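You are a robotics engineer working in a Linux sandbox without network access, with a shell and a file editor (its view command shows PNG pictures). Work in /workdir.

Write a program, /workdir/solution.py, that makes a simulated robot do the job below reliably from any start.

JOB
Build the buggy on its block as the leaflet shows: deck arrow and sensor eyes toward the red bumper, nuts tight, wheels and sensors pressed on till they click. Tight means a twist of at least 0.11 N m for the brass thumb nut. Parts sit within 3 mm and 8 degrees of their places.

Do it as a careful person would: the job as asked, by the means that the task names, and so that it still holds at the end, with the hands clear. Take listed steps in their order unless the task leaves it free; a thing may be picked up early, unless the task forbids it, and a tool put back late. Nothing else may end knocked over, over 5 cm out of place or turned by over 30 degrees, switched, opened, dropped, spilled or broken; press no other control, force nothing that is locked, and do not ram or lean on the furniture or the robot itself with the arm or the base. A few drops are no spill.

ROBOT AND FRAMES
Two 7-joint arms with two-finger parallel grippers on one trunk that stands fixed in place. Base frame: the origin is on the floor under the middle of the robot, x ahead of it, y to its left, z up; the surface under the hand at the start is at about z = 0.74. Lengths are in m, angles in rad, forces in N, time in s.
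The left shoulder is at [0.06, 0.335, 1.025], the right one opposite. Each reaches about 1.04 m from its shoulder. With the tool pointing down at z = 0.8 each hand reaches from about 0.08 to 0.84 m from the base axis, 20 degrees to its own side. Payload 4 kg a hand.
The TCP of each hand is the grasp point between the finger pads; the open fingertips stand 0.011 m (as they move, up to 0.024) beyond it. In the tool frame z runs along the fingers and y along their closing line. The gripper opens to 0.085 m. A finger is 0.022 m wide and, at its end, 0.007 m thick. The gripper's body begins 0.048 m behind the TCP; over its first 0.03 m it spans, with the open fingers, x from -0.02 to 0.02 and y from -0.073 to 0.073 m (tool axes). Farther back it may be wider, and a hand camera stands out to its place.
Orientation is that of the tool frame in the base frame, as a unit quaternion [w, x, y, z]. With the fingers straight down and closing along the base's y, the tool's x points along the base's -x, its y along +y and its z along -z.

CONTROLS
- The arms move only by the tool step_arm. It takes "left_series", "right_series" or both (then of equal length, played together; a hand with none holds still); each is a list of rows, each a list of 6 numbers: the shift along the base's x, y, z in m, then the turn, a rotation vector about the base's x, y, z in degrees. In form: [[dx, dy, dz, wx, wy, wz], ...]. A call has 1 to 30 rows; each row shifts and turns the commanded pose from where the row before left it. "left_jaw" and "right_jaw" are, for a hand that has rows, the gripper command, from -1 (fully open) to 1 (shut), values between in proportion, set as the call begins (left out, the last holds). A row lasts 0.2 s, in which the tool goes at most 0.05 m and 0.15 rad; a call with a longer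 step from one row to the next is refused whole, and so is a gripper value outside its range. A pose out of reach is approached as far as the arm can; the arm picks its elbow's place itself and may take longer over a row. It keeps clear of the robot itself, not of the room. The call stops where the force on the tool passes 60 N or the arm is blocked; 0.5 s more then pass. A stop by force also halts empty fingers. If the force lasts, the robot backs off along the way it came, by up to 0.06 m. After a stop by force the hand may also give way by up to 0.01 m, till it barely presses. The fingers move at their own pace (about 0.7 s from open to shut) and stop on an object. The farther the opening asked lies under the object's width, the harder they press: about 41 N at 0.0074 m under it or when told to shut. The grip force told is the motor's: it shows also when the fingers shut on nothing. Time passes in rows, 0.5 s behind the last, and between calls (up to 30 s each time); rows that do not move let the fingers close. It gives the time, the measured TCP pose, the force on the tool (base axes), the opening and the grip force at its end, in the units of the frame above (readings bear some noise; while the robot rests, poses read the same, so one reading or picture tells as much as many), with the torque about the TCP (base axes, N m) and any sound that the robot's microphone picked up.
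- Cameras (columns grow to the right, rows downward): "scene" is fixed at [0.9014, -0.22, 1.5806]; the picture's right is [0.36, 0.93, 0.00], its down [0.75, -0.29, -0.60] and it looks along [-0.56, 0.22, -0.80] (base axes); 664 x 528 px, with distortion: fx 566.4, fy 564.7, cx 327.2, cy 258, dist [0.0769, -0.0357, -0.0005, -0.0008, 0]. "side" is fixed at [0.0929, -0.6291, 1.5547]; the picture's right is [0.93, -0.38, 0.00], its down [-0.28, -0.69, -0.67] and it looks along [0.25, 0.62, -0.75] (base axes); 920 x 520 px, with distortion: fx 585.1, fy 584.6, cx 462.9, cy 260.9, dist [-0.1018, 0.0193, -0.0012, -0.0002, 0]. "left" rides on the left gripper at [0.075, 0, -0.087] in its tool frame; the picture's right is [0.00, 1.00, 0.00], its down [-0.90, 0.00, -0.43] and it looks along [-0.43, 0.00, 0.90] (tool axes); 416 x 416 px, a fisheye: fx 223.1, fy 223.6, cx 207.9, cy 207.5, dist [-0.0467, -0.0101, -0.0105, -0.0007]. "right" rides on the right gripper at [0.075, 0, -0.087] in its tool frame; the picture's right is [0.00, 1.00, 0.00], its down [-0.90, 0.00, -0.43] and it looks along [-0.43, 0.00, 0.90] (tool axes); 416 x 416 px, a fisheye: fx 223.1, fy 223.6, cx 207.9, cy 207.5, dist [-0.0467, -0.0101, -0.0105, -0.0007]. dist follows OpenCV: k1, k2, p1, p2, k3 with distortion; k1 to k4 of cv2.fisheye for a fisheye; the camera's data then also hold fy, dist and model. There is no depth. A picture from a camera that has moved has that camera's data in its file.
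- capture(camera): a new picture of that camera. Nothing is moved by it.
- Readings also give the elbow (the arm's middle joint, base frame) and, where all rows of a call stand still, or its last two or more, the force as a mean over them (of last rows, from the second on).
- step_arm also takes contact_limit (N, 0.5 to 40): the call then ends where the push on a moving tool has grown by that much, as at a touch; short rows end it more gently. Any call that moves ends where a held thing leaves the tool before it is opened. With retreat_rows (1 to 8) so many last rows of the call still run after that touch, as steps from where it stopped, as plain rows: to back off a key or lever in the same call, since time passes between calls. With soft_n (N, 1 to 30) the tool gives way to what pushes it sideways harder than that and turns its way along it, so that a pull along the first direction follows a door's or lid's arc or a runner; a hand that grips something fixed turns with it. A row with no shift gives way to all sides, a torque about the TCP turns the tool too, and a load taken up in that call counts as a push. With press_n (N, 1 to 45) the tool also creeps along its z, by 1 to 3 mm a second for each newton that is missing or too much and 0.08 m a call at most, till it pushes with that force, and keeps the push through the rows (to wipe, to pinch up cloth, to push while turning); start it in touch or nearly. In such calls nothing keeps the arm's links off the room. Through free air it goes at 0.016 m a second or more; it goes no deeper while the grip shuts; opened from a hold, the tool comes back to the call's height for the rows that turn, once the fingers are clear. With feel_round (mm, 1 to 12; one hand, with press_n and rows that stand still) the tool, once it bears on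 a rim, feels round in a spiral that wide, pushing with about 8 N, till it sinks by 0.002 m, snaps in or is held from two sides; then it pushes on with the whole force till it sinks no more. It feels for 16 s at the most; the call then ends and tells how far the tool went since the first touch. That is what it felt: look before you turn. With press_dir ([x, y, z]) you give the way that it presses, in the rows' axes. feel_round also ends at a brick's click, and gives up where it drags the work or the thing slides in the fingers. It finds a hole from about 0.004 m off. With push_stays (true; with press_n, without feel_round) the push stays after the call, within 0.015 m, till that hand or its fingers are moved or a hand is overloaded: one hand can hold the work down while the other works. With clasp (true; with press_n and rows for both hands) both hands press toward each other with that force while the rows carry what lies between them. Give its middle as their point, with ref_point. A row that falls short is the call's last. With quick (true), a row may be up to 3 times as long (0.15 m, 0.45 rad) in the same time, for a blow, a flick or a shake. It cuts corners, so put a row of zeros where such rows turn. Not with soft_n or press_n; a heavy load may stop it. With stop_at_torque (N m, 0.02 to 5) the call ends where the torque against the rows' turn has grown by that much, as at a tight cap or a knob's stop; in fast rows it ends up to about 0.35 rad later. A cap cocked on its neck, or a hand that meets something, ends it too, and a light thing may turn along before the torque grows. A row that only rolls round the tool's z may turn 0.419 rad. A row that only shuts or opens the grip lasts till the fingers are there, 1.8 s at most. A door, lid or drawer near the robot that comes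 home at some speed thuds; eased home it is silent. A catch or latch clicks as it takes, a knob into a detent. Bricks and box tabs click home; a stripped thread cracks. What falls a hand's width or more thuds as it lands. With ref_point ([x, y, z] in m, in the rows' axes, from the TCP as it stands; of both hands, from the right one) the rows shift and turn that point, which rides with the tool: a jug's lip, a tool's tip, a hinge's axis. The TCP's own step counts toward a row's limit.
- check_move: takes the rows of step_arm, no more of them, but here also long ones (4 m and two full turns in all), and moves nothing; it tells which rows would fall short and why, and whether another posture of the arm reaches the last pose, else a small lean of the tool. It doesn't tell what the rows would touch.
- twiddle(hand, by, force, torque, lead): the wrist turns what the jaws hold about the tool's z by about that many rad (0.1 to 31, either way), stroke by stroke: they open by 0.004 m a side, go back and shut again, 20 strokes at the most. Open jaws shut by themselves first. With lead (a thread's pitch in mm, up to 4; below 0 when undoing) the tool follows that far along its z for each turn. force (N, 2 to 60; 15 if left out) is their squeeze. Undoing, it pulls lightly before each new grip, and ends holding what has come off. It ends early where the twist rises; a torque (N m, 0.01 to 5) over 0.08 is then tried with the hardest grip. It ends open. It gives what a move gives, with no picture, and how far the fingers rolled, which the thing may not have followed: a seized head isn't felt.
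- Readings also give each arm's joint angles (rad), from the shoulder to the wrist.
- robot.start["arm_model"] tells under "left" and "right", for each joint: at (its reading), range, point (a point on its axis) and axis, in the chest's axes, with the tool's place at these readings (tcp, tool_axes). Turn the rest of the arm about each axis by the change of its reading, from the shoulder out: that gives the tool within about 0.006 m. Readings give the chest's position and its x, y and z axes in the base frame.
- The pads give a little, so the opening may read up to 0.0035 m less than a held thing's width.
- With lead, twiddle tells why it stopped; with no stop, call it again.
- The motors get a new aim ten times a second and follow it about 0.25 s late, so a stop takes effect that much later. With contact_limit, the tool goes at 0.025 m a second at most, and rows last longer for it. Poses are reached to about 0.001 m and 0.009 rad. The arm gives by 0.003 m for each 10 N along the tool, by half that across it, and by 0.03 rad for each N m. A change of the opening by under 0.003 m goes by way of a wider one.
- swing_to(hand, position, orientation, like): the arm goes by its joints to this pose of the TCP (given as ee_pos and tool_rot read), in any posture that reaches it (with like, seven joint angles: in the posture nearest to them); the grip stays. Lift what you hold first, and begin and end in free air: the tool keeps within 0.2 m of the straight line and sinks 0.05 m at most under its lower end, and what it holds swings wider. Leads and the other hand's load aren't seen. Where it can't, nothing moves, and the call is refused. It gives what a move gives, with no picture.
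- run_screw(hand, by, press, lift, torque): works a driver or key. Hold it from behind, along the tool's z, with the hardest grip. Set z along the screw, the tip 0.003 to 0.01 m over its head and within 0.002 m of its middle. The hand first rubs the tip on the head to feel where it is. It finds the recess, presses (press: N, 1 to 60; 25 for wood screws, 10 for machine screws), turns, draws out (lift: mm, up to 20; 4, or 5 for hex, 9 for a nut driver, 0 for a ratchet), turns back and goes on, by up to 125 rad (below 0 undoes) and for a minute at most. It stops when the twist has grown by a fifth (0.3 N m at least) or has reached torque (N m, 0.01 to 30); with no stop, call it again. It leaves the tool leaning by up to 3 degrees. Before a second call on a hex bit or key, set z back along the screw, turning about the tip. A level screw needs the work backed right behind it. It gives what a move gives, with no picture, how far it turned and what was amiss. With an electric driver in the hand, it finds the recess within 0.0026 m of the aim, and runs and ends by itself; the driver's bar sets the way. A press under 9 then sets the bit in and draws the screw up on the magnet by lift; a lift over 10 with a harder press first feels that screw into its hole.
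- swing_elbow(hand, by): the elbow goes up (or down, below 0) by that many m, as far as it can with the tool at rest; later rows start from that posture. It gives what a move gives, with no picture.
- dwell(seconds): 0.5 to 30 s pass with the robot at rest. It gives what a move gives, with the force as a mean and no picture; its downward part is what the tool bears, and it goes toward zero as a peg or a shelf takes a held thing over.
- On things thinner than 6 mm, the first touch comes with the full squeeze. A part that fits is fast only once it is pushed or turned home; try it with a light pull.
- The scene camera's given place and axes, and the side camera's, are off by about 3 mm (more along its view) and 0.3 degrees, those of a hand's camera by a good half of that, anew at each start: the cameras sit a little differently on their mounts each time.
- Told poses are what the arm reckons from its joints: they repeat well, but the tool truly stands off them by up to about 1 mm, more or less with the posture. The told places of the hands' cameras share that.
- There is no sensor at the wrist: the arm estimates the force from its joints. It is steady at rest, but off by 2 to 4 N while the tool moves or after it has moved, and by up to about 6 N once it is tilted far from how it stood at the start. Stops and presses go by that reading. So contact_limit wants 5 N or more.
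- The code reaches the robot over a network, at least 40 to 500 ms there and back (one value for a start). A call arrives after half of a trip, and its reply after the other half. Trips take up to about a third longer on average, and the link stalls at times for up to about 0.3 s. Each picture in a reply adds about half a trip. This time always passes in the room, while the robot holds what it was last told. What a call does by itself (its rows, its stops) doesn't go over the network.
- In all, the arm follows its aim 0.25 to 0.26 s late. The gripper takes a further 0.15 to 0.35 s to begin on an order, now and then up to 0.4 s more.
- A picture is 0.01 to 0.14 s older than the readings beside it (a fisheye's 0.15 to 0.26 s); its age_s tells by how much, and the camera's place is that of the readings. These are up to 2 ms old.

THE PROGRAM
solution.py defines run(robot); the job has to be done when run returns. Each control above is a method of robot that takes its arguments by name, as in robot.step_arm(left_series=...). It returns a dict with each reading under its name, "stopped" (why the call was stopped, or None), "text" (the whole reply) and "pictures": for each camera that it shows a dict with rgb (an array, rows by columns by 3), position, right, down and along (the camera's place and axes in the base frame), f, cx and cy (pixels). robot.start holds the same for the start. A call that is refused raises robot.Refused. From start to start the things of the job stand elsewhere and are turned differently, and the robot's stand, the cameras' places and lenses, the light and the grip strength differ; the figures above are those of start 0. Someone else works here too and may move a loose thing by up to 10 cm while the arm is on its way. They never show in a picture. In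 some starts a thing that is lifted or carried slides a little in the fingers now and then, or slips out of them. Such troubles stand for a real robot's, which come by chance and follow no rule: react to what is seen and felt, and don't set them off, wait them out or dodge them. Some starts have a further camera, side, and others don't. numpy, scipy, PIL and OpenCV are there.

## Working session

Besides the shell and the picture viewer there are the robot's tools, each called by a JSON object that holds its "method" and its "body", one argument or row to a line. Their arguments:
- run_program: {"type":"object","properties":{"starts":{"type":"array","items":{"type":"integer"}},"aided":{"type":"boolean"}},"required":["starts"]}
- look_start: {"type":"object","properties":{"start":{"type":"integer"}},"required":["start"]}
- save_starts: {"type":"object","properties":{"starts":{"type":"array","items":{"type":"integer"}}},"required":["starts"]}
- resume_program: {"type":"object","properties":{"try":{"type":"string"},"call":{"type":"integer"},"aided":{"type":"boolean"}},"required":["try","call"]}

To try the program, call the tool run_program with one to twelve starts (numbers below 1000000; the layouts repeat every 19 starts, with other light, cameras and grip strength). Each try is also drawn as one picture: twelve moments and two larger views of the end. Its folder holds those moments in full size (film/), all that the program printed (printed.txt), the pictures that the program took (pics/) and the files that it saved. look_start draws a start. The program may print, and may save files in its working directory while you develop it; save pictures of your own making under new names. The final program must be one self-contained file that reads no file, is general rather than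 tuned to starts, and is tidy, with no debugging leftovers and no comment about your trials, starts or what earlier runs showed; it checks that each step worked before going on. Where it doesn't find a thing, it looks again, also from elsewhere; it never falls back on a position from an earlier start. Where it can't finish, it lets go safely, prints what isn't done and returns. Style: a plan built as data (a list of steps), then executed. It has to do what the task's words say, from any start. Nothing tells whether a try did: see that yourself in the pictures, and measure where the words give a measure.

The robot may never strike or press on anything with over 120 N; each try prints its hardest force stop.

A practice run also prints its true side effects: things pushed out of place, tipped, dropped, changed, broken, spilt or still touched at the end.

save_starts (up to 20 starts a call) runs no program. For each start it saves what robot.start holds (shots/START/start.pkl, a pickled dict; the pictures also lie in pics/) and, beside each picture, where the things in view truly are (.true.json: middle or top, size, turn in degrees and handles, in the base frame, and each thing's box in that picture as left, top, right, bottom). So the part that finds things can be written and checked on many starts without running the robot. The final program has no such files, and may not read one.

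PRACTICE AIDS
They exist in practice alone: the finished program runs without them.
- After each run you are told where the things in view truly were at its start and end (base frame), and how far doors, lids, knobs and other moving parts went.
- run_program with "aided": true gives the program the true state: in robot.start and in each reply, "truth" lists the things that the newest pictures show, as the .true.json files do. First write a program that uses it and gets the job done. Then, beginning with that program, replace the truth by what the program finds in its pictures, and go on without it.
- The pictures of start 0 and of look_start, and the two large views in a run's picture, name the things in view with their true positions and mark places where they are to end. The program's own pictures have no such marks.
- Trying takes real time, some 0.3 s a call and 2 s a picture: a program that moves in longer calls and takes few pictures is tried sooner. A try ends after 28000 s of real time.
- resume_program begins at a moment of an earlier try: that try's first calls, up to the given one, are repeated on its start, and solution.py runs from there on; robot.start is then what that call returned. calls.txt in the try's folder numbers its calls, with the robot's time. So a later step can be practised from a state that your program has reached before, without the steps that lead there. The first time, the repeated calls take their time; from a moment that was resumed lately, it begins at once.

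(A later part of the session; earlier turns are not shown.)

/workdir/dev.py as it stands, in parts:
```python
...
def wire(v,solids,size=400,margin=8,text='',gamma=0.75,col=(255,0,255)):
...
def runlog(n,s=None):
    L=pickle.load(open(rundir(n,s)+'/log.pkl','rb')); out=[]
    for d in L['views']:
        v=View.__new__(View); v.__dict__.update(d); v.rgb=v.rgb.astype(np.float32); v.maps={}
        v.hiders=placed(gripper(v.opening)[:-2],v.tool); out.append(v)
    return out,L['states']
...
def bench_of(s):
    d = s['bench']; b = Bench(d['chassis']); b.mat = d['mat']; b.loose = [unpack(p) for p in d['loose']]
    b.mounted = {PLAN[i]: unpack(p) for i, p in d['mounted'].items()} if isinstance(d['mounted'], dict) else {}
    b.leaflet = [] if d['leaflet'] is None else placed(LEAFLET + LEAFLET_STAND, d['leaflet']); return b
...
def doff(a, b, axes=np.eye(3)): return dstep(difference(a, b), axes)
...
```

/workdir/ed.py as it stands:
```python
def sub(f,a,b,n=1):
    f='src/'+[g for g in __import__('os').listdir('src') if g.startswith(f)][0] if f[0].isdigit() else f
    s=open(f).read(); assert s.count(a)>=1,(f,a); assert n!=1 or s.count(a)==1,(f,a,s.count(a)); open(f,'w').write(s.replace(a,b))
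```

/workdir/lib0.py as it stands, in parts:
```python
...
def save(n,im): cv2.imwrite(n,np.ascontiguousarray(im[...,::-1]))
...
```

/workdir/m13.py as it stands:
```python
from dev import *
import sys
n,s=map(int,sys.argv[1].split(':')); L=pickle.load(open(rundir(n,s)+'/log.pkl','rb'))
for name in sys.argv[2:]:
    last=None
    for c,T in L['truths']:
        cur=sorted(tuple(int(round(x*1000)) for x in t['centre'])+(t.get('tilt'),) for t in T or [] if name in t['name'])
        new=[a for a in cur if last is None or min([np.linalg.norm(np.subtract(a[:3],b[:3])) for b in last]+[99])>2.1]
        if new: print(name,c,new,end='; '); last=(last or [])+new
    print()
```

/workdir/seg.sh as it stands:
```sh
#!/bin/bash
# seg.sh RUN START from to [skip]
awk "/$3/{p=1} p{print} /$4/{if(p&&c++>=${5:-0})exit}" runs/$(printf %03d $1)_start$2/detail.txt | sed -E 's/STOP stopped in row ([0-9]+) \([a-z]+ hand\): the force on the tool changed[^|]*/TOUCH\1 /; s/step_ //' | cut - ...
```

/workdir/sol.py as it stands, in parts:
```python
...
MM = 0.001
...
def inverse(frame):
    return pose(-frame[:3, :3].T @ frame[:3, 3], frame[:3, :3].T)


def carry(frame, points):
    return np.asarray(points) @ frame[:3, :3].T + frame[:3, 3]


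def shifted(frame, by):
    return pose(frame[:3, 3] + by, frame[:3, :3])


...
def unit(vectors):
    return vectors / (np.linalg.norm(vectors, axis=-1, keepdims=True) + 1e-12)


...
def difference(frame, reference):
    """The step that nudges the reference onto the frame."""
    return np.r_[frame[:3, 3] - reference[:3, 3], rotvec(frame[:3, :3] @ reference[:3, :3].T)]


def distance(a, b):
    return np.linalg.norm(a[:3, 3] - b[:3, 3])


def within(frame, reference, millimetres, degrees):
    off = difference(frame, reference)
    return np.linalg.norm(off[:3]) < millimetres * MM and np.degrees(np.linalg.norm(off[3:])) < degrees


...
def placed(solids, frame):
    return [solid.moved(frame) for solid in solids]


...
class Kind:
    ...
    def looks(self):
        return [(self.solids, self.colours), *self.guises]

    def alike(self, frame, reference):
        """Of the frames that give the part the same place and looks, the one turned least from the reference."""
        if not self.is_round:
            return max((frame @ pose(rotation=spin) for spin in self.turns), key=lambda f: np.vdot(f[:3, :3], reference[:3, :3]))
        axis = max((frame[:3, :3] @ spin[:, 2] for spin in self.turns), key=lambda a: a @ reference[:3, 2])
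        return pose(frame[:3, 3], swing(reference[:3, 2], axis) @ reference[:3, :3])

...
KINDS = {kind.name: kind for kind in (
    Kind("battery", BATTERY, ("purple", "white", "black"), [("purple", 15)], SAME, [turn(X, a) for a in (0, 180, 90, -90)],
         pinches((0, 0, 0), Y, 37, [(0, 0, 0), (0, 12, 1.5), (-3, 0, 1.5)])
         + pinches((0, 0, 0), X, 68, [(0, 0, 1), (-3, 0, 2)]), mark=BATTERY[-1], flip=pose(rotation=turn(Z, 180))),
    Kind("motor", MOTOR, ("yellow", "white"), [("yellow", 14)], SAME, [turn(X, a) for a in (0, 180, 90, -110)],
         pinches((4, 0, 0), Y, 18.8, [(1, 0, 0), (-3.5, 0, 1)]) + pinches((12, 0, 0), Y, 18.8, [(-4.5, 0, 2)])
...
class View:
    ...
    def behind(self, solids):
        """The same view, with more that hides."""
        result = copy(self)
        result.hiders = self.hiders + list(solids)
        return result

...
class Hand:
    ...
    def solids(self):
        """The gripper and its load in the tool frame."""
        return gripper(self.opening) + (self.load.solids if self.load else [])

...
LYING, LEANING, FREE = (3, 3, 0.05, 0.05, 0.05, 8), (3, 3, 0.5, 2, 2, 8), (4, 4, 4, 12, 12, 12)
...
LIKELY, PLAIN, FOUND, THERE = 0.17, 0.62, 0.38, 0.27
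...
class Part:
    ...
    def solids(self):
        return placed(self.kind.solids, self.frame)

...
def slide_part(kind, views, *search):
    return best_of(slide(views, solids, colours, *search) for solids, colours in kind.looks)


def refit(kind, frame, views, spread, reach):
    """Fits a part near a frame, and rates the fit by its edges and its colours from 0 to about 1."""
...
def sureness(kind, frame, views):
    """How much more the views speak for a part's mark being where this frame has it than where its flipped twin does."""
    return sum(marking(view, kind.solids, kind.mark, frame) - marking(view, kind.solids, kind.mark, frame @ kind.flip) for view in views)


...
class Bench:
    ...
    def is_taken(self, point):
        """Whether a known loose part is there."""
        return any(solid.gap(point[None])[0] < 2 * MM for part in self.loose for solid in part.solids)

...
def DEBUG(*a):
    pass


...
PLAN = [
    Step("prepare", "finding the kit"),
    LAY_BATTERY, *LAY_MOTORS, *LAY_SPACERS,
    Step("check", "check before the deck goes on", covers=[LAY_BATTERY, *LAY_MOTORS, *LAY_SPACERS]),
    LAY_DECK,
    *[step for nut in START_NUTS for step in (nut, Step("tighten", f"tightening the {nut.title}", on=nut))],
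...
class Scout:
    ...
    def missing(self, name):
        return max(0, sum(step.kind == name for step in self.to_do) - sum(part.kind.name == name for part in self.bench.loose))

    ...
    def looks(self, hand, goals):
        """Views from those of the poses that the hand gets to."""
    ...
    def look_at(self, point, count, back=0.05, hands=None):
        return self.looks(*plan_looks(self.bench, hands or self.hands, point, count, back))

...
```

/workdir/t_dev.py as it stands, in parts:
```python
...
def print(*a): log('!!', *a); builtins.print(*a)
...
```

View /workdir/o.png

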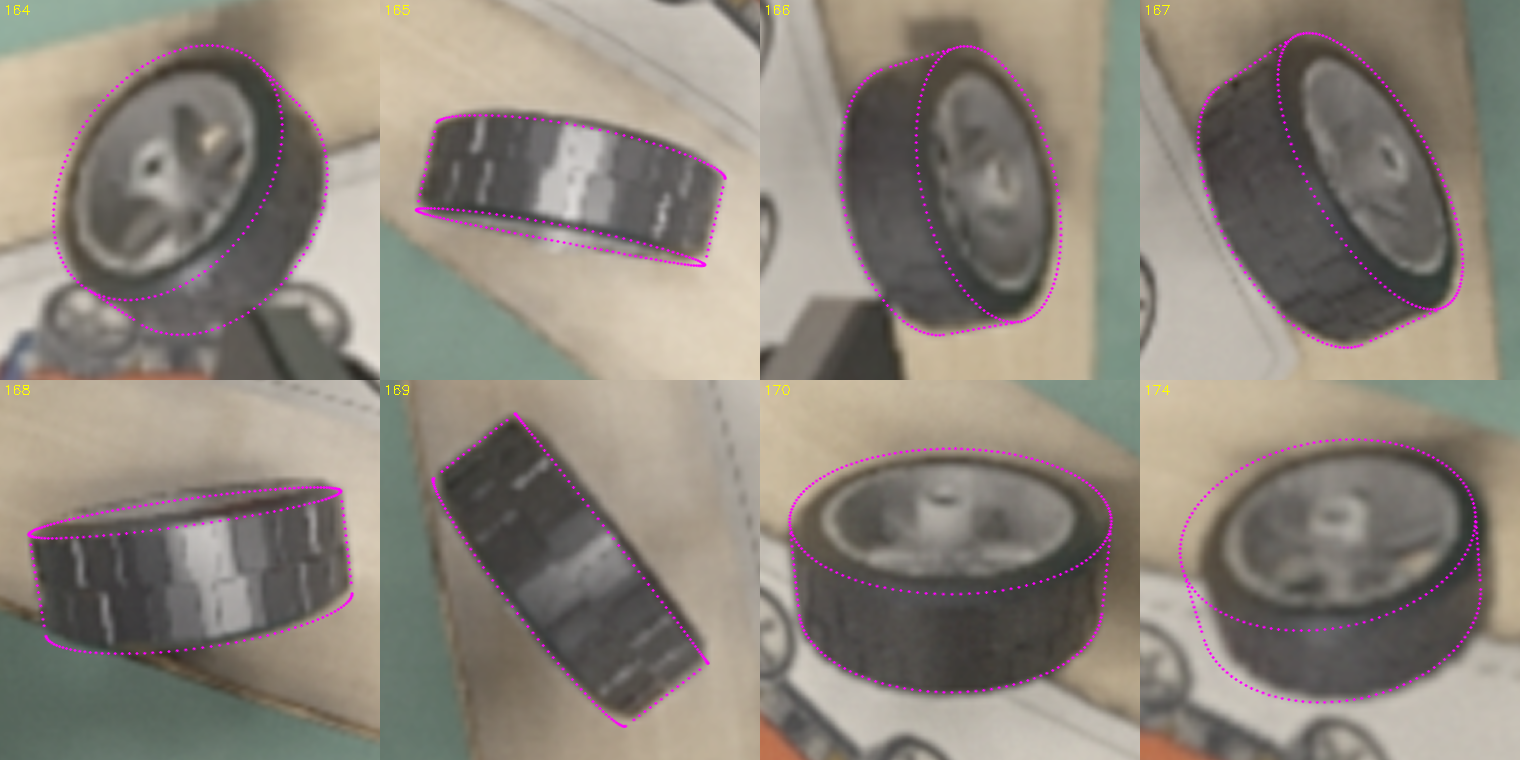

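```bash
cd /workdir && W=165 ./seg.sh 22 64 'INJECT drop wheel 5 13' 'DONE rear right wheel t1229' | grep -v 'STATE\|buggy True\|? track\|  #[0-9]* t[0-9]* [lr] n[0-9]*  ->\|jaw=-1.0' | awk 'NR<=75'; python m13.py 22:64 wheel
```

```text
!! INJECT drop wheel 5 13 [493.2 168.6 862.1]
  #591 t994 l n1 jaw=-0.61 -> [491.3 168.2 868.7] w68.7 F[ 0.8 -0.2  0.5]  
  #593 t996 l n1 jaw=1.0 -> [491.2 168.2 868.7] w0.0 F[ 0.7 -0.3  0.7]  
!! rear right wheel: the wheel slipped out of the fingers
  #596 look 117 looks<look_at<recover [490.2 -19.  895.4] y140 l[ 0. -0.]
STEP 24 rear right wheel
  #599 look 118 looks<look_at<find [453.6 135.5 890.3] y40 l[ 13. -15.]
  #602 look 119 looks<look_at<find [540.9 150.5 889.2] y160 l[ 7. 19.]
  #605 look 120 looks<look_at<find [484.5 219.2 889.8] y-80 l[-20.  -3.]
 candidates wheel 1 1.9s
    ? wheel (491.7 170.6 778.4) yaw 127.4 tilt 90.0 0.54
    ? wheel (223.6 216.0 770.4) yaw 110.7 tilt 90.0 0.23
    ? wheel (224.7 130.5 770.4) yaw 111.6 tilt 90.0 0.18
  #608 look 121 looks<look_at<collect [490.2 187.4 825.6] y-80 l[-20.  -3.]
  #611 look 122 looks<look_at<collect [510.1 164.4 824.8] y160 l[ 7. 19.]
  #614 look 123 looks<look_at<collect [481.1 158.6 825.8] y40 l[ 13. -15.]
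 scrutinised wheel 7.1s
    ? close wheel (490.9 170.3 778.5) yaw 168.2 tilt 90.0 0.61
 plan wheel (490.9 170.3 778.5) yaw 176.5 tilt 90.0 0.2s left cost 0.1 grip 0.0 m5 pick [490.9 170.3 785.1] y176 l[0. 0.] place [420.8  42.3 793.2] y179 l[ 0. -0.]
  #618 t1044 l n24 jaw=-0.65 -> [490.9 170.6 830. ] w70.0 F[ 0.5  0.5 -0.1]  
  #619 look 124 pick<fetch<click [490.9 170.6 830. ] y176 l[-0.  0.]
    ? hover wheel (492.4 170.6 778.5) yaw 175.9 tilt 90.0 0.59
  #621 t1048 l n8 limit=8 -> [492.9 171.2 785.6] w70.0 F[ 0.  -0.4 -1.3]  
  #622 t1049 l n1 jaw=1.0 -> [492.9 171.1 785.9] w59.2 F[-0.4 -0.2  0.8]  
  #627 t1058 r n16 jaw=1.0 -> [ 469.2 -117.6  867.9] w0.0 F[-1.9  0.4 -0.8]  
  #629 t1061 r n5 limit=6 -> [469.4 -93.4 826.3] w0.0 F[-0.9 -1.7  1.6] TOUCH5 
  #630 t1064 r n10 press_n=35 press_dir=[0, 0, -1] push_stays=True -> [469.9 -93.  825.3] w0.0 F[-7.4 -3.8 35.1]  
  #631 look 125 take_aim<insert<click [397.2  43.1 805.6] y179 l[ 0. -0.]
    ? sag 0.00
  #634 t1068 l n8 limit=6 -> [413.2  42.4 794.5] w58.8 F[ 1.2  0.2 -2.6] TOUCH6 
  #637 look 126 take_aim<insert<click [397.2  42.7 805.5] y179 l[ 0. -0.]
    ? sag 0.00
  #640 t1075 l n8 limit=6 -> [413.9  42.2 794.2] w58.8 F[ 0.7  0.9 -1.1] TOUCH6 
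  #643 t1079 l n8 limit=6 -> [424.1  42.4 795.8] w58.8 F[-2.2  0.5  1.3]  
  #644 t1081 l n5 limit=12 -> [425.6  41.6 796. ] w58.8 F[-6.3  1.9  3.8]  
  #647 t1085 l n8 limit=6 -> [414.9  43.1 794.2] w58.8 F[-0.6 -0.4 -0.3] TOUCH7 
  #650 t1088 l n8 limit=6 -> [414.7  40.8 794.2] w58.8 F[ 0.1  1.6 -1.7] TOUCH6 
  #653 t1092 l n8 limit=6 -> [415.1  42.2 792.1] w58.8 F[ 0.5  1.4 -1.8] TOUCH7 
  #656 t1096 l n8 limit=6 -> [424.9  41.9 796.7] w58.8 F[-0.4 -0.5 -1.5]  
  #659 t1100 l n8 limit=6 -> [424.7  44.3 796. ] w58.8 F[ 1.1 -0.5 -0.4]  
  #662 t1105 l n8 limit=6 -> [424.6  41.5 795.8] w58.8 F[-0.8  0.3 -0.3]  
  #665 t1109 l n8 limit=6 -> [424.7  42.3 798.3] w58.8 F[-0.4  1.3 -1.1]  
!! rear right wheel: the rear right wheel doesn't go into its place
  #672 t1123 l n12 limit=5 -> [493.3 170.7 782.7] w58.8 F[ 0.5 -0.9 -1.3]  
  #673 t1125 l n1 jaw=-0.55 -> [493.2 170.6 782.7] w66.0 F[ 0.7 -0.9 -1.3]  
  #677 look 127 looks<look_at<recover [489.8 -20.8 895.7] y140 l[ 0. -0.]
STEP 24 rear right wheel
STEP 24 rear right wheel
  #679 t1134 l n11 jaw=0.11 -> [492.6  -0.9 875.1] w37.7 F[-0.7  0.1 -1.6]  
  #680 look 128 centre<click<build [492.6  -0.9 875.1] y90 l[-0. -0.]
  #682 t1137 l n8 limit=8 -> [491.7  -1.4 830.5] w37.7 F[0.3 0.1 0. ]  
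  #683 t1138 l n1 jaw=1.0 -> [491.7  -1.4 830.7] w25.8 F[ 0.2 -0.1  0.2]  
  #684 t1141 l n9 limit=15 -> [487.9  -1.6 831.6] w25.8 F[4.3 0.8 0.5]  
  #685 t1142 l n6 limit=15 -> [484.5  -2.4 831. ] w25.8 F[ 4.7  0.3 -0.4]  
  #687 t1145 l n1 jaw=0.23 -> [484.3  -2.5 830.9] w33.3 F[ 1.  -0.6 -1.1]  
  #689 look 129 centre<click<build [481.6  -2.4 874.6] y90 l[-0.  0.]
DONE rear right wheel t1147 wall2662 TRUE d road wheel [418. -83. 786.] off [   1.6 -124.4   -0.6] yaw -90.0 tilt 92
  #692 look 130 looks<look_at<find [453.9 137.3 888.5] y40 l[ 13. -15.]
  #695 look 131 looks<look_at<find [541.4 152.  888.8] y160 l[ 6. 19.]
  #698 look 132 looks<look_at<find [484.1 220.5 889.4] y-80 l[-20.  -4.]
 candidates wheel 1 3.4s
    ? wheel (491.2 171.2 778.4) yaw -26.4 tilt 90.0 0.59
    ? wheel (224.9 207.6 770.4) yaw 109.5 tilt 90.0 0.24
    ? wheel (222.8 288.6 770.4) yaw -91.2 tilt 90.0 0.19
  #701 look 133 looks<look_at<collect [489.2 187.6 825.5] y-80 l[-19.  -4.]
  #704 look 134 looks<look_at<collect [508.3 165.3 825.1] y160 l[ 7. 19.]
  #707 look 135 looks<look_at<collect [479.9 159.  825.1] y40 l[ 13. -15.]
 scrutinised wheel 8.4s
    ? close wheel (491.0 171.1 778.4) yaw 165.7 tilt 90.0 0.61
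 plan wheel (491.0 171.1 778.4) yaw 174.2 tilt 90.0 0.2s left cost 0.1 grip 0.0 m5 pick [491.  171.1 785. ] y174 l[0. 0.] place [416.4  41.4 793.2] y-180 l[ 0. -0.]
  #711 t1194 l n23 jaw=-0.65 -> [491.1 170.5 829.7] w70.0 F[ 0.5 -0.4 -0.3]  
  #712 look 136 pick<fetch<click [491.1 170.5 829.7] y174 l[ 0. -0.]
    ? hover wheel (493.0 171.1 778.3) yaw 174.0 tilt 90.0 0.57
  #714 t1197 l n8 limit=8 -> [493.  170.5 785.2] w70.0 F[-0.7  0.9 -0.2]  
  #715 t1199 l n1 jaw=1.0 -> [493.1 170.6 785.6] w59.2 F[ 0.3  1.4 -0.3]  
wheel 4 [(562, -299, 778, 90), (562, -204, 778, 90), (562, 166, 778, 90), (562, 261, 778, 90)]; wheel 416 [(569, -144, 778, 90)]; wheel 452 [(575, -81, 798, 90)]; wheel 459 [(553, -82, 786, 92)]; wheel 478 [(395, -83, 798, 90)]; wheel 485 [(419, -82, 786, 92), (555, -84, 786, 92)]; wheel 505 [(572, 73, 778, 90)]; wheel 543 [(485, 142, 778, 90)]; wheel 555 [(580, 39, 798, 90)]; wheel 563 [(556, -82, 786, 91), (557, 42, 786, 92)]; wheel 596 [(493, 170, 778, 90)]; wheel 631 [(398, 43, 804, 89)]; wheel 637 [(422, -82, 786, 91), (558, -81, 786, 91)]; wheel 677 [(425, -81, 786, 92), (560, 44, 786, 92), (561, -80, 786, 92)]; wheel 689 [(554, 42, 786, 92)]; wheel 724 [(393, 41, 798, 90)]; wheel 732 [(419, 42, 786, 91), (555, -80, 786, 91)]; 
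```

```bash
cd /workdir && W=165 ./seg.sh 22 58 'INJECT drop nut 5 8' 'go into its place' | grep 'look' | head -12; python m13.py 22:58 nut; cat > m21.py <<'E'
from dev import *
from PIL import Image
k=KINDS['nut']
ims=[]
for s in (58,57,61,71,62,69):
    vs,S=runlog(22,s)
    i=0
    while i<len(vs)-2:
        if 'landed_in_seat' in vs[i].tag:
            W=[v for v in vs[i:i+3] if 'landed_in_seat' in v.tag]; i+=len(W)
            st=vs[min(i,len(vs)-1)].state; b=bench_of(st); n=min(j for j in range(30) if j not in W[0].state['done'])
            step=PLAN[n]
            if step.kind!='nut': continue
            seat=b.seat(step); others=b.solids(b.mounted.get(step)); V_=[v.behind(others) for v in W]
            out=[]
            for up in (0,4.5):
                start=shifted(seat,up*MM*Z); start=slide_part(k,V_,start,3,1)[0]
                f,r=refit(k,start,V_,FREE,8); out.append('%s r%.2f'%(doff(k.alike(f,seat),seat),r))
            print(s,i,n,out)
            if len(ims)<8: ims+=[wire(v,placed(k.solids[:1],f),size=300,margin=15,text='%d'%s) for v in W[:2]]
        else: i+=1
while len(ims)%4: ims.append(ims[0]*0)
Image.fromarray(np.vstack([np.hstack(ims[k:k+4]) for k in range(0,len(ims),4)])).save('o.png')
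E
python m21.py
```

```text
  #637 look 125 looks<look_at<recover [536.7 -21.  895.2] y-140 l[0. 0.]
  #640 look 126 looks<look_at<is_seated [489.  -96.  854.8] y-40 l[-13. -15.]
  #643 look 127 looks<look_at<is_seated [ 517.7 -101.7  854.5] y-160 l[-7. 19.]
  #646 look 128 looks<look_at<is_seated [ 498.7 -124.5  854.7] y80 l[20. -4.]
  #649 look 129 looks<look_at<find [ 492.8 -158.8  889. ] y80 l[20. -3.]
  #652 look 130 looks<look_at<find [549.6 -90.2 889.3] y-160 l[-7. 19.]
  #655 look 131 looks<look_at<find [462.6 -75.  889.4] y-40 l[-13. -15.]
  #658 look 132 looks<look_at<collect [486.6 -96.1 857. ] y-40 l[-13. -15.]
  #661 look 133 looks<look_at<collect [ 517.6 -101.4  856.5] y-160 l[-7. 19.]
  #664 look 134 looks<look_at<collect [ 498.5 -124.7  856.9] y80 l[20. -3.]
  #670 look 135 pick<fetch<screw_on [621.5  32.4 818.8] y165 l[ 0. -0.]
  #677 look 136 take_aim<insert<screw_on [ 500.5 -106.1  859.4] y135 l[-0.  0.]
nut 4 [(349, 186, 753, 0), (447, -29, 753, 0)]; nut 637 [(501, -107, 811, 0)]; nut 852 [(502, -109, 811, 0)]; nut 1000 [(473, 89, 753, 0)]; nut 1030 [(502, 64, 838, 0)]; nut 1051 [(503, 65, 806, 0)]; 
58 129 14 ['[-0.3 -0.6  3. ] mm [ 1.   0.2 -0. ] deg r0.53', '[-0.3 -0.6  3. ] mm [ 1.2  0.3 -0. ] deg r0.53']
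58 190 16 ['[ 4.5  4.6 -2.9] mm [-2.3 -5.3  0. ] deg r0.00', '[4.7 4.3 0.3] mm [-1.6  5.7  0. ] deg r0.00']
58 202 18 ['[ 5.4  2.9 -4.7] mm [-1.8  1.3  0. ] deg r0.00', '[-2.8 -6.3  2.6] mm [-1.4  1.5  0. ] deg r0.00']
57 145 16 ['[-0.3 -0.6  3. ] mm [-0.5 -0.4  0. ] deg r0.43', '[-0.3 -0.6  3.1] mm [-0.6 -0.5 -0. ] deg r0.43']
57 153 18 ['[0.1 0.1 2.9] mm [-1.2  1.1  0. ] deg r0.46', '[0.2 0.1 3. ] mm [-2.4 -0.2 -0. ] deg r0.46']
71 112 14 ['[ 5.5 -4.6 -2.9] mm [-8.7  2.5  0. ] deg r0.00', '[ 5.5 -4.7 -1.5] mm [ 3.3 -3.   0. ] deg r0.00']
69 116 14 ['[0.8 6.  1.6] mm [  6.3 -17.8   0. ] deg r0.03', '[5.5 7.2 6.7] mm [  6.6 -25.5   0. ] deg r0.05']
```

View /workdir/o.png

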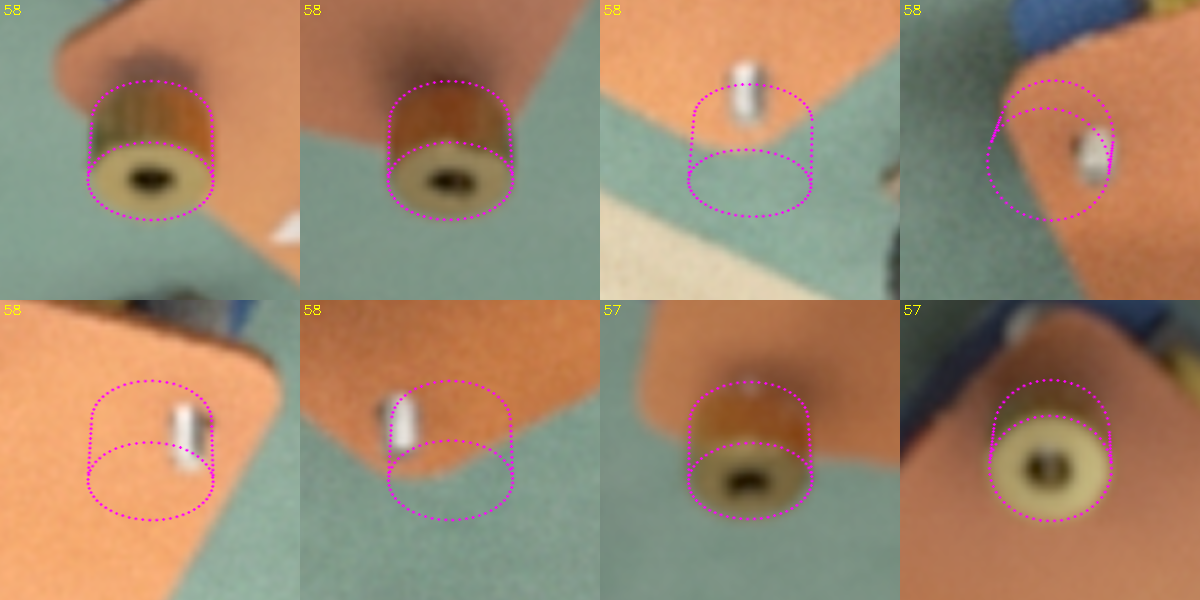

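```bash
cd /workdir && grep -h 'in place? .* nut' runs/022_*/detail.txt | awk '{print $(NF-9),$(NF-8),$(NF-7),$(NF-6),$(NF)}' | tr '\n' ';' | cut -c1-1500; echo; W=150 ./seg.sh 22 62 'STATE i12' 'DONE tightening' | grep -v 'STATE\|buggy True\|? track' | head -36; sed -n '/def roll/,/^    def /p' src/30_hand.py
```

```text
[-0.9 -0.6 -0.1] mm 0.40;0. ] mm [ 0.47;-0.8 -0.2] mm [ 0.43;-0.3 -0.1] mm [ 0.54;-0.9 -0.2] mm [ 0.41;-0.6 2.7] mm [ 0.43;nut [-0.6 -1.9 -0.4] 0.46;[0.2 0.2 2.7] mm 0.44;[-0.5 0. -0.4] mm 0.65;[-0.7 -0.6 -0.4] mm 0.62;-0.2 -0. ] mm 0.41;[-0.4 -0.6 -1.2] mm 0.00;nut [1.5 1.4 0.5] 0.00;-0.2 -0.1] mm [ 0.45;-1.1 -0.1] mm [ 0.43;1.1 -1.4 -0.4] mm 0.00;0.1 -0.6 -0.1] mm 0.53;nut [-0.8 0.5 -0.1] 0.43;[-0. -0.6 -0.4] mm 0.59;-1.2 -0.2] mm [ 0.53;-1.8 -0.1] mm [ 0.64;-0.3 -0.1] mm [ 0.44;[-0.6 -1.2 -0.1] mm 0.76;[-0.6 -0.6 -0.3] mm 0.53;0. -0.2 -0.1] mm 0.51;-1.2 -0.1] mm [ 0.71;-0.9 -0.1] mm [ 0.38;[-0.3 -0.2 -0.4] mm 0.52;[-0.3 -0.6 -0.3] mm 0.57;[-0.5 -0.6 -0.2] mm 0.49;0.5 -0.5 -0.1] mm 0.44;[-0.1 -0.5 -0.2] mm 0.50;[ 0.5 -0.4 -0.1] 0.35;-0.5 -1.6] mm [ 0.53;-0.2 -1. ] mm 0.44;0.2 -1.6] mm [ 0.50;0.1 -1.4] mm [ 0.50;[-0.4 -0.1 -0.4] mm 0.63;0.5 -0.5 -0.2] mm 0.49;[ 0.7 0.9 -0.3] 0.00;[-0.2 0.1 -0.4] mm 0.67;[-0.2 -0.5 -0.3] mm 0.52;[-0.3 -0.6 0.1] mm 0.57;0.2 -0.8 -0.4] mm 0.55;0.2 -0.7 -0.2] mm 0.51;[ 0.8 -0.6 -0.1] 0.40;-0.6 -1.4] mm [ 0.67;-0.3 -1.2] mm [ 0.60;[-0.4 -0.1 -1.7] mm 0.64;-0.3 -1.4] mm [ 0.63;[-0.3 0. -0.3] mm 0.63;0.3 -0.5 -0.2] mm 0.48;[ 0.7 0.9 -0.4] 0.00;[-0.3 -0.1 -0.2] mm 0.26;-1. ] mm [ 0.46;[ 0.4 -0.2 -0.1] 0.43;[-0.6 -0.3 -0.1] mm 0.47;[ 0.7 0.2 -0.1] 0.39;0.6 -0.1 -0.2] mm 0.50;[-0.1 -0.1 -0.1] mm 0.46;

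  #424 look 97 take_aim<insert<screw_on [ 570.4 -155.4  859.1] y-165 l[-0. -0.]
    ? sag 0.00
  #425 t693 r n4  -> [ 571. -155.  839.] w15.6 F[-0.5  0.   0.4]  
  #426 t694 r n1  -> [ 570.6 -155.7  834.7] w15.6 F[0.  0.8 0.6]  
  #427 t696 r n5 limit=6 -> [ 571.1 -155.7  831.4] w15.6 F[0.2 1.4 1. ] TOUCH5 
 inserted [ 0.3 -0.2  3.3] mm [ 0.3 -0.1  0. ] deg
  #428 t698 r n7  -> [ 571.2 -155.5  831.1] w15.6 F[ 0.4 -0.4  0.5]  
  #429 t704 r n18 jaw=0.47 -> [ 570.1 -155.5  831.4] w22.4 F[ 0.6 -0.6  0.2]  
  #430 t707 r n17 jaw=0.68 -> [ 569.4 -155.7  830.8] w14.5 F[-0.2  0.  -0.5] STOP stopped in row 8 (right hand): the held thing left the tool; the com
  #431 t708 r n1 jaw=0.49 -> [ 569.5 -155.3  830.2] w21.3 F[ 0.5 -0.3 -0.5]  
  #432 t710 r n6  -> [ 569.5 -155.4  875.1] w21.3 F[ 0.5 -0.3 -0.3]  
  #433 look 98 screw_on<build<go [ 569.5 -155.4  875.1] y-104 l[0. 0.]
    ? in place? front left nut [-0.5 -1.2 -0.1] mm [ 0.1 -0.2 -0. ] deg 0.71
DONE front left nut t710 wall1198 TRUE ss thumb nut [ 570. -156.  810.] off [0.8 0.3 2.6] yaw -171.0 tilt 0
STEP 13 tightening the front left nut
  #434 t711 r n2  -> [ 569.6 -155.7  847.8] w21.3 F[-0.8  0.3 -0.1]  
  #435 t713 r n5 limit=8 -> [ 569.8 -156.5  828.3] w21.3 F[1.  0.3 0.3]  
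  #436 t775 twidd r n0 by=15 force=15 torque=0.18 lead=0.7 -> [ 568.8 -155.8  827.4] w22.4 F[0.8 0.9 1. ]  fingers rolled: 14.992 | strokes: 6
  #437 t835 twidd r n0 by=15 force=15 torque=0.18 lead=0.7 -> [ 568.  -156.2  826.1] w22.4 F[-0.1 -0.3  0. ]  fingers rolled: 14.661 | strokes: 6
  #438 t880 twidd r n0 by=15 force=15 torque=0.18 lead=0.7 -> [ 567.9 -156.4  826. ] w22.4 F[0.3 0.4 0.3] STOP the twist at the wrist rose to the torq
  #439 t882 r n6  -> [ 567.5 -157.   871.3] w22.4 F[ 0.5  0.  -0.9]  
  #440 look 99 tighten<build<go [ 567.5 -157.   871.3] y114 l[ 0. -0.]
    ? in place? front left nut [ 0.2 -0.9 -0.1] mm [ 0.1 -0.   0. ] deg 0.38
DONE tightening the front left nut t882 wall1579 
    def roll(self, degrees, opening=None, position=None):
        """Sets the fingers, turns clockwise about them as a screw is tightened, then goes to a position near by."""
        count = int(abs(degrees) // 20) + 1
        rows = [STILL] * 3 * (opening is not None) + [as_row(np.r_[0, 0, 0, self.aim[:3, 2] * np.radians(degrees) / count])] * count
        return self.play(rows + ([] if position is None else [as_row(np.r_[position - self.aim[:3, 3], 0, 0, 0])]), opening)

    def unfold(self, goal):
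```

```bash
cd /workdir && cp -r src old/src_run022 && cat > e1.py <<'E'
from ed import sub
# nuts that ride high on their studs
sub('40','''        frame, rating = refit(kind, seat, views, (1.5, 1.5, 0.7, 1, 1, 1.5), 4)
        frame = kind.alike(frame, seat)
        DEBUG("in place? " + step.title, difference(frame, seat), rating)
        if rating > THERE and within(frame, seat, *((3, 8) if step.action != "lay" else (2.2, 1.5 if step.kind == "deck" else 5))):
            return inverse(self.chassis) @ frame
        return None
''','''        places = [seat, shifted(seat, 3 * MM * Z)] if step.kind == "nut" else [seat]    # a nut may not be run down yet
        tolerance = (3, 8) if step.action != "lay" else (2.2, 1.5 if step.kind == "deck" else 5)
        for place in places:
            frame, rating = refit(kind, place, views, SEATED, 4)
            frame = kind.alike(frame, place)
            DEBUG("in place? " + step.title, difference(frame, seat), rating)
            if rating > THERE and within(frame, place, *tolerance):
                return inverse(self.chassis) @ frame
        return None
''')
sub('40','''LYING, LEANING, FREE = (3, 3, 0.05, 0.05, 0.05, 8), (3, 3, 0.5, 2, 2, 8), (4, 4, 4, 12, 12, 12)
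''','''LYING, LEANING = (3, 3, 0.05, 0.05, 0.05, 8), (3, 3, 0.5, 2, 2, 8)
SEATED, FREE = (1.5, 1.5, 0.7, 1, 1, 1.5), (4, 4, 4, 12, 12, 12)
''')
# which way round
sub('40','''def right_way_round(kind, frame, rating, views):
    if frame is None or not kind.mark or sureness(kind, frame, views) > -2:
        return frame, rating
    return frame @ kind.flip, max(rating, refit(kind, frame @ kind.flip, views, LEANING, 2)[1])


''','')
sub('40','''        return right_way_round(kind, *best, views)

    def scrutinise''','''        return self.right_way_round(kind, *best, views)

    def as_laid(self, frame):
        """Whether a round part points as the one last laid down there did (1), the other way (-1), or neither (0)."""
        return round(frame[:3, 2] @ self.last_laid[:3, 2]) * (distance(self.last_laid, frame) < 0.04)

    def right_way_round(self, kind, frame, rating, views):
        """The frame or its flipped twin, as the views tell; if they tell little, as the part was laid down."""
        if frame is None or not kind.mark or sureness(kind, frame, views) + 15 * kind.is_round * self.as_laid(frame) > -2:
            return frame, rating
        return frame @ kind.flip, max(rating, refit(kind, frame @ kind.flip, views, LEANING, 2)[1])

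    def scrutinise''')
sub('40','''        return right_way_round(kind, *best, views)

    def tumbled''','''        return self.right_way_round(kind, *best, views)

    def tumbled''')
sub('50','''def plan_looks(bench, hands, point, count, back):
    """A hand, and its poses for so many slanted views of a point from different sides, about so far back."""''',
'''def plan_looks(bench, hands, point, count, back, faces):
    """A hand, and its poses for so many slanted views of a point from different sides, about so far back.

    For each of the faces, given by its normal, the pose that shows it best is added.
    """''')
sub('50','''    tools = [tools[round(k * (len(tools) - 1))] for k in (np.linspace(0.1, 0.9, count) if count > 1 else [0.5])]
''','''    chosen = {round(k * (len(tools) - 1)) for k in (np.linspace(0.1, 0.9, count) if count > 1 else [0.5])}
    sights = unit(np.array([carry(tool, CAMERA) for tool in tools]) - point)
    tools = [tools[i] for i in sorted(chosen | {(sights @ face).argmax() for face in faces})]
''')
sub('60','''    def look_at(self, point, count, back=0.05, hands=None):
        return self.looks(*plan_looks(self.bench, hands or self.hands, point, count, back))''',
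'''    def look_at(self, point, count, back=0.05, hands=None, faces=()):
        return self.looks(*plan_looks(self.bench, hands or self.hands, point, count, back, faces))''')
sub('60','''                    doubtful.append((rating, kind, carry(frame, kind.middle)))
        for _, kind, point in sorted(doubtful, key=lambda entry: -entry[0]):
            if missing(kind.name) and not bench.is_taken(point):
                known = bench.solids()
                close = [view.behind(known) for view in self.look_at(point, 3)]
''','''                    doubtful.append((rating, Part(kind, frame)))
        for _, guess in sorted(doubtful, key=lambda entry: -entry[0]):
            kind, point, axis = guess.kind, guess.middle, guess.frame[:3, 2]
            if missing(kind.name) and not bench.is_taken(point):
                known, faces = bench.solids(), [axis, -axis] * (kind.name == "wheel" and abs(axis[2]) < 0.5)
                close = [view.behind(known) for view in self.look_at(point, 3, faces=faces)]
''')
sub('60','''            if hand.slid:
                break
        raise Trouble''','''            if hand.slid:
                break
        if step.kind == "wheel" and not hand.slid:      # its socket may be on the other side
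            hand.load.frame = hand.load.frame @ hand.load.kind.flip
        raise Trouble''')
E
python e1.py; cat src/30_hand.py
```

```text
# ---------------------------------------------------------------- moving

STILL = [0.0] * 6
UPPER_ARM, FOREARM, WRIST_TO_TCP = 0.421, 0.314, 0.31
CAMERA_PLACE = np.array([0.075, 0, -0.0875])
ELBOW_UP = [0, 0.26, 0, 1.66, 0, 1.22, 0]
FAST, SLOW, CREEP = 45 * MM, 15 * MM, 2 * MM      # lengths of a row


class Trouble(Exception):
    """A step didn't work; it may work when tried anew."""


class Lost(Trouble):
    """A part isn't where it should be; it is likely near the point."""

    def __init__(self, message, point):
        super().__init__(message)
        self.point = point


def tool_rotation(yaw, lean=(0, 0, 0)):
    """Fingers down, turned by yaw degrees, then leant by a rotation vector in degrees."""
    return Rotation.from_rotvec(np.radians(lean)).as_matrix() @ turn(Z, yaw) @ DOWN


def yaw_and_lean(rotation):
    lean = swing(-Z, rotation[:, 2])
    return yaw_of(lean.T @ rotation @ DOWN), np.degrees(rotvec(lean))


def as_row(step):
    return [*map(float, step[:3]), *map(float, np.degrees(step[3:]))]


class Hand:
    """One arm with its gripper and camera."""

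    def __init__(self, robot, name):
        self.robot, self.name, self.reading = robot, name, robot.start
        self.side = 1 if name == "left" else -1
        model = robot.start["arm_model"][name]
        self.shoulder = np.array(robot.start["chest position"]) + model["point"][1]
        self.roll_sign = -np.sign(np.dot(model["axis"][6], np.array(model["tool_axes"])[:, 2]))
        self.aim = self.tool
        self.mount, self.balance = np.eye(4), np.ones(3, np.float32)
        self.misplacings = []   # how far the camera's told places were from those that follow from the tool's
        self.load = None        # the part that it holds, with its frame in that of the tool
        self.load_width = 0.0
        self.slid = False       # whether the load has moved in the fingers
        self.clicked = False    # whether a snap has sounded, with no pop after it
        self.parked = False
        self.refused = []       # poses that turned out not to work

    @property
    def tool(self):
        w, x, y, z = self.reading[self.name + "_tool_rot"]
        return pose(self.reading[self.name + "_ee_pos"], Rotation.from_quat([x, y, z, w]).as_matrix())

    @property
    def opening(self):
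        return self.reading[self.name + "_grip_width"]

    @property
    def force(self):
        return np.array(self.reading[self.name + "_ft_force"])

    @property
    def joints(self):
        return np.array(self.reading[self.name + "_joint angles"])

    def solids(self):
        """The gripper and its load in the tool frame."""
        return gripper(self.opening) + (self.load.solids if self.load else [])

    def hold(self, load):
        self.load, self.load_width, self.slid = load, self.opening, False

    def posture(self, tools):
        """With the elbow up: the wrist's distance from the shoulder, its bend, and its roll from mid-range."""
        to_wrist = tools[..., :3, 3] - WRIST_TO_TCP * tools[..., :3, 2] - self.shoulder
        span, way = np.linalg.norm(to_wrist, axis=-1), unit(to_wrist)
        along = np.clip((span ** 2 + FOREARM ** 2 - UPPER_ARM ** 2) / (2 * span * FOREARM), -1, 1)[..., None]
        forearm = along * way - np.sqrt(1 - along ** 2) * unit(Z - way * way[..., 2:])
        x, y, z = np.einsum("...i,...ij->j...", forearm, tools[..., :3, :3])
        return span, np.degrees(np.arctan2(np.hypot(x, y), z)), np.degrees(np.arctan2(y, x))

    def strain(self, tools):
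        """How awkward poses are for the arm: 0 is easy, and from 10 on they are likely out of reach."""
        span, bend, roll = self.posture(tools)
        lean = np.degrees(np.arccos(np.clip(-tools[..., 2, 2], -1, 1)))
        across = -self.side * tools[..., 1, 3] + 0.7 * np.maximum(0.45 - tools[..., 0, 3], 0)
        strain = (10 * ramp(span, 0.33, 0.245) ** 2 + 10 * ramp(span, 0.62, 0.728) ** 2 + 10 * ramp(bend, 90, 118) ** 2
                  + 5 * ramp(bend, 30, 5) ** 2 + 10 * ramp(np.abs(roll), 110, 185) ** 2 + (roll / 180) ** 2
                  + 6 * ramp(across, 0.15, 0.45) + 6 * ramp(across, 0.35, 0.45) + (lean / 30) ** 2 + 50 * ((lean > 63) | (span > 0.735) | (span < 0.23) | (bend > 122)))
        for refused in self.refused:
            strain += 20 * ((np.linalg.norm(tools[..., :3, 3] - refused[:3, 3], axis=-1) < 0.07)
                            & ((tools[..., :3, :3] * refused[:3, :3]).sum((-1, -2)) > 2.85))
        return strain

    def route(self, waypoints):
        """Poses close together through the waypoints, with the wrist rolling the way that its range allows."""
        here, roll = self.aim, np.degrees(self.roll_sign * self.joints[6])
        poses = [here]
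        for goal, step in waypoints:
            (yaw, lean), (goal_yaw, goal_lean) = yaw_and_lean(here[:3, :3]), yaw_and_lean(goal[:3, :3])
            by, goal_roll = wrapped(goal_yaw - yaw), self.posture(goal)[2]
            if abs(by) > 20 or distance(goal, here) > 0.1:
                by += 360 * np.round((goal_roll - roll - by) / 360)
                roll = goal_roll
            count = max(distance(goal, here) / step, (abs(by) + np.linalg.norm(goal_lean - lean)) / 8.2)
            count = int(np.ceil(count + 1e-6))
            for k in np.arange(1, count + 1) / count:
                poses.append(pose(here[:3, 3] + k * (goal[:3, 3] - here[:3, 3]),
                                  tool_rotation(yaw + k * by, lean + k * (goal_lean - lean))))
            here = goal
        return poses

    @staticmethod
    def rows(poses):
        return [as_row(difference(after, before)) for before, after in zip(poses, poses[1:])]

    def can_follow(self, *goals):
        """Asks the robot whether the arm gets through these poses."""
        poses = self.route([(goal, FAST) for goal in goals])
        picks = np.unique(np.linspace(0, len(poses) - 1, 30).round().astype(int))
        try:
            reply = self.robot.check_move(**{self.name + "_series": self.rows([poses[i] for i in picks])})
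        except self.robot.Refused:
            return False
        return "fall short" not in reply["text"]

    def call(self, control, **arguments):
        self.parked = False
        self.reading = getattr(self.robot, control)(**arguments)
        for sound in re.findall(r"snap|click|pop", "".join(re.findall(r"heard:.*", self.reading["text"]))):
            self.clicked = sound != "pop"
        if self.load and self.opening < self.load_width - 4 * MM:
            lost, self.load, self.aim = self.load, None, self.tool
            raise Lost(f"the {lost.kind.name} slipped out of the fingers", carry(self.tool, lost.middle))
        return self.reading

    def play(self, rows, opening=None, **options):
        """Runs rows, and tells whether they ran to their end."""
        if opening is not None:
            options[self.name + "_jaw"] = float(np.clip(1 - 2 * opening / FULL_OPENING, -1, 1))
        for first in range(0, len(rows), 30):
            self.call("step_arm", **{self.name + "_series": rows[first:first + 30]}, **options)
            for row in rows[first:first + 30]:
                self.aim = nudged(self.aim, np.r_[row[:3], np.radians(row[3:])])
            off = difference(self.tool, self.aim)
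            astray = np.linalg.norm(off[:3]) > (4 + options.get("contact_limit", 0) / 3) * MM or np.linalg.norm(off[3:]) > 0.04
            if self.reading["stopped"] or astray or "press_n" in options:
                self.aim = self.tool
            if self.reading["stopped"] or astray:
                return False
        return True

    def move(self, *waypoints, opening=None, rest=0, **options):
        """Goes through waypoints, each a pose and the length of a row on the way to it."""
        arrived = self.play(self.rows(self.route(waypoints)) + [STILL] * rest, opening, **options)
        if not options:
            self.aim = nudged(self.aim, 0.4 * difference(self.tool, self.aim))
        return arrived

    def shift(self, by, step, **options):
        return self.move((shifted(self.aim, by), step), **options)

    def set_opening(self, opening):
        self.play([STILL], opening)

    def touch(self, goal, step=CREEP, limit=6):
        """Goes toward a pose till it meets something, and tells whether it did."""
        return not self.move((goal, step), contact_limit=limit)

    def roll(self, degrees, opening=None, position=None):
        """Sets the fingers, turns clockwise about them as a screw is tightened, then goes to a position near by."""
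        count = int(abs(degrees) // 20) + 1
        rows = [STILL] * 3 * (opening is not None) + [as_row(np.r_[0, 0, 0, self.aim[:3, 2] * np.radians(degrees) / count])] * count
        return self.play(rows + ([] if position is None else [as_row(np.r_[position - self.aim[:3, 3], 0, 0, 0])]), opening)

    def unfold(self, goal):
        """Goes to a pose in free air by the joints, which brings the elbow back up."""
        x, y, z, w = Rotation.from_matrix(goal[:3, :3]).as_quat()
        try:
            self.call("swing_to", hand=self.name, position=goal[:3, 3].tolist(), orientation=[w, x, y, z], like=ELBOW_UP)
        except self.robot.Refused:
            return
        self.aim = goal if distance(goal, self.tool) < 4 * MM else self.tool

    def look(self, hiders=()):
        picture = self.robot.capture(camera=self.name)["pictures"][self.name]
        self.misplacings.append(picture["position"] - carry(self.tool, CAMERA_PLACE))
        picture = {**picture, "position": picture["position"] - np.mean(self.misplacings, 0)}
        view = View(picture, self.mount, placed(gripper(self.opening)[:-2], self.tool) + list(hiders))
        view.balance = self.balance
        return view
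```

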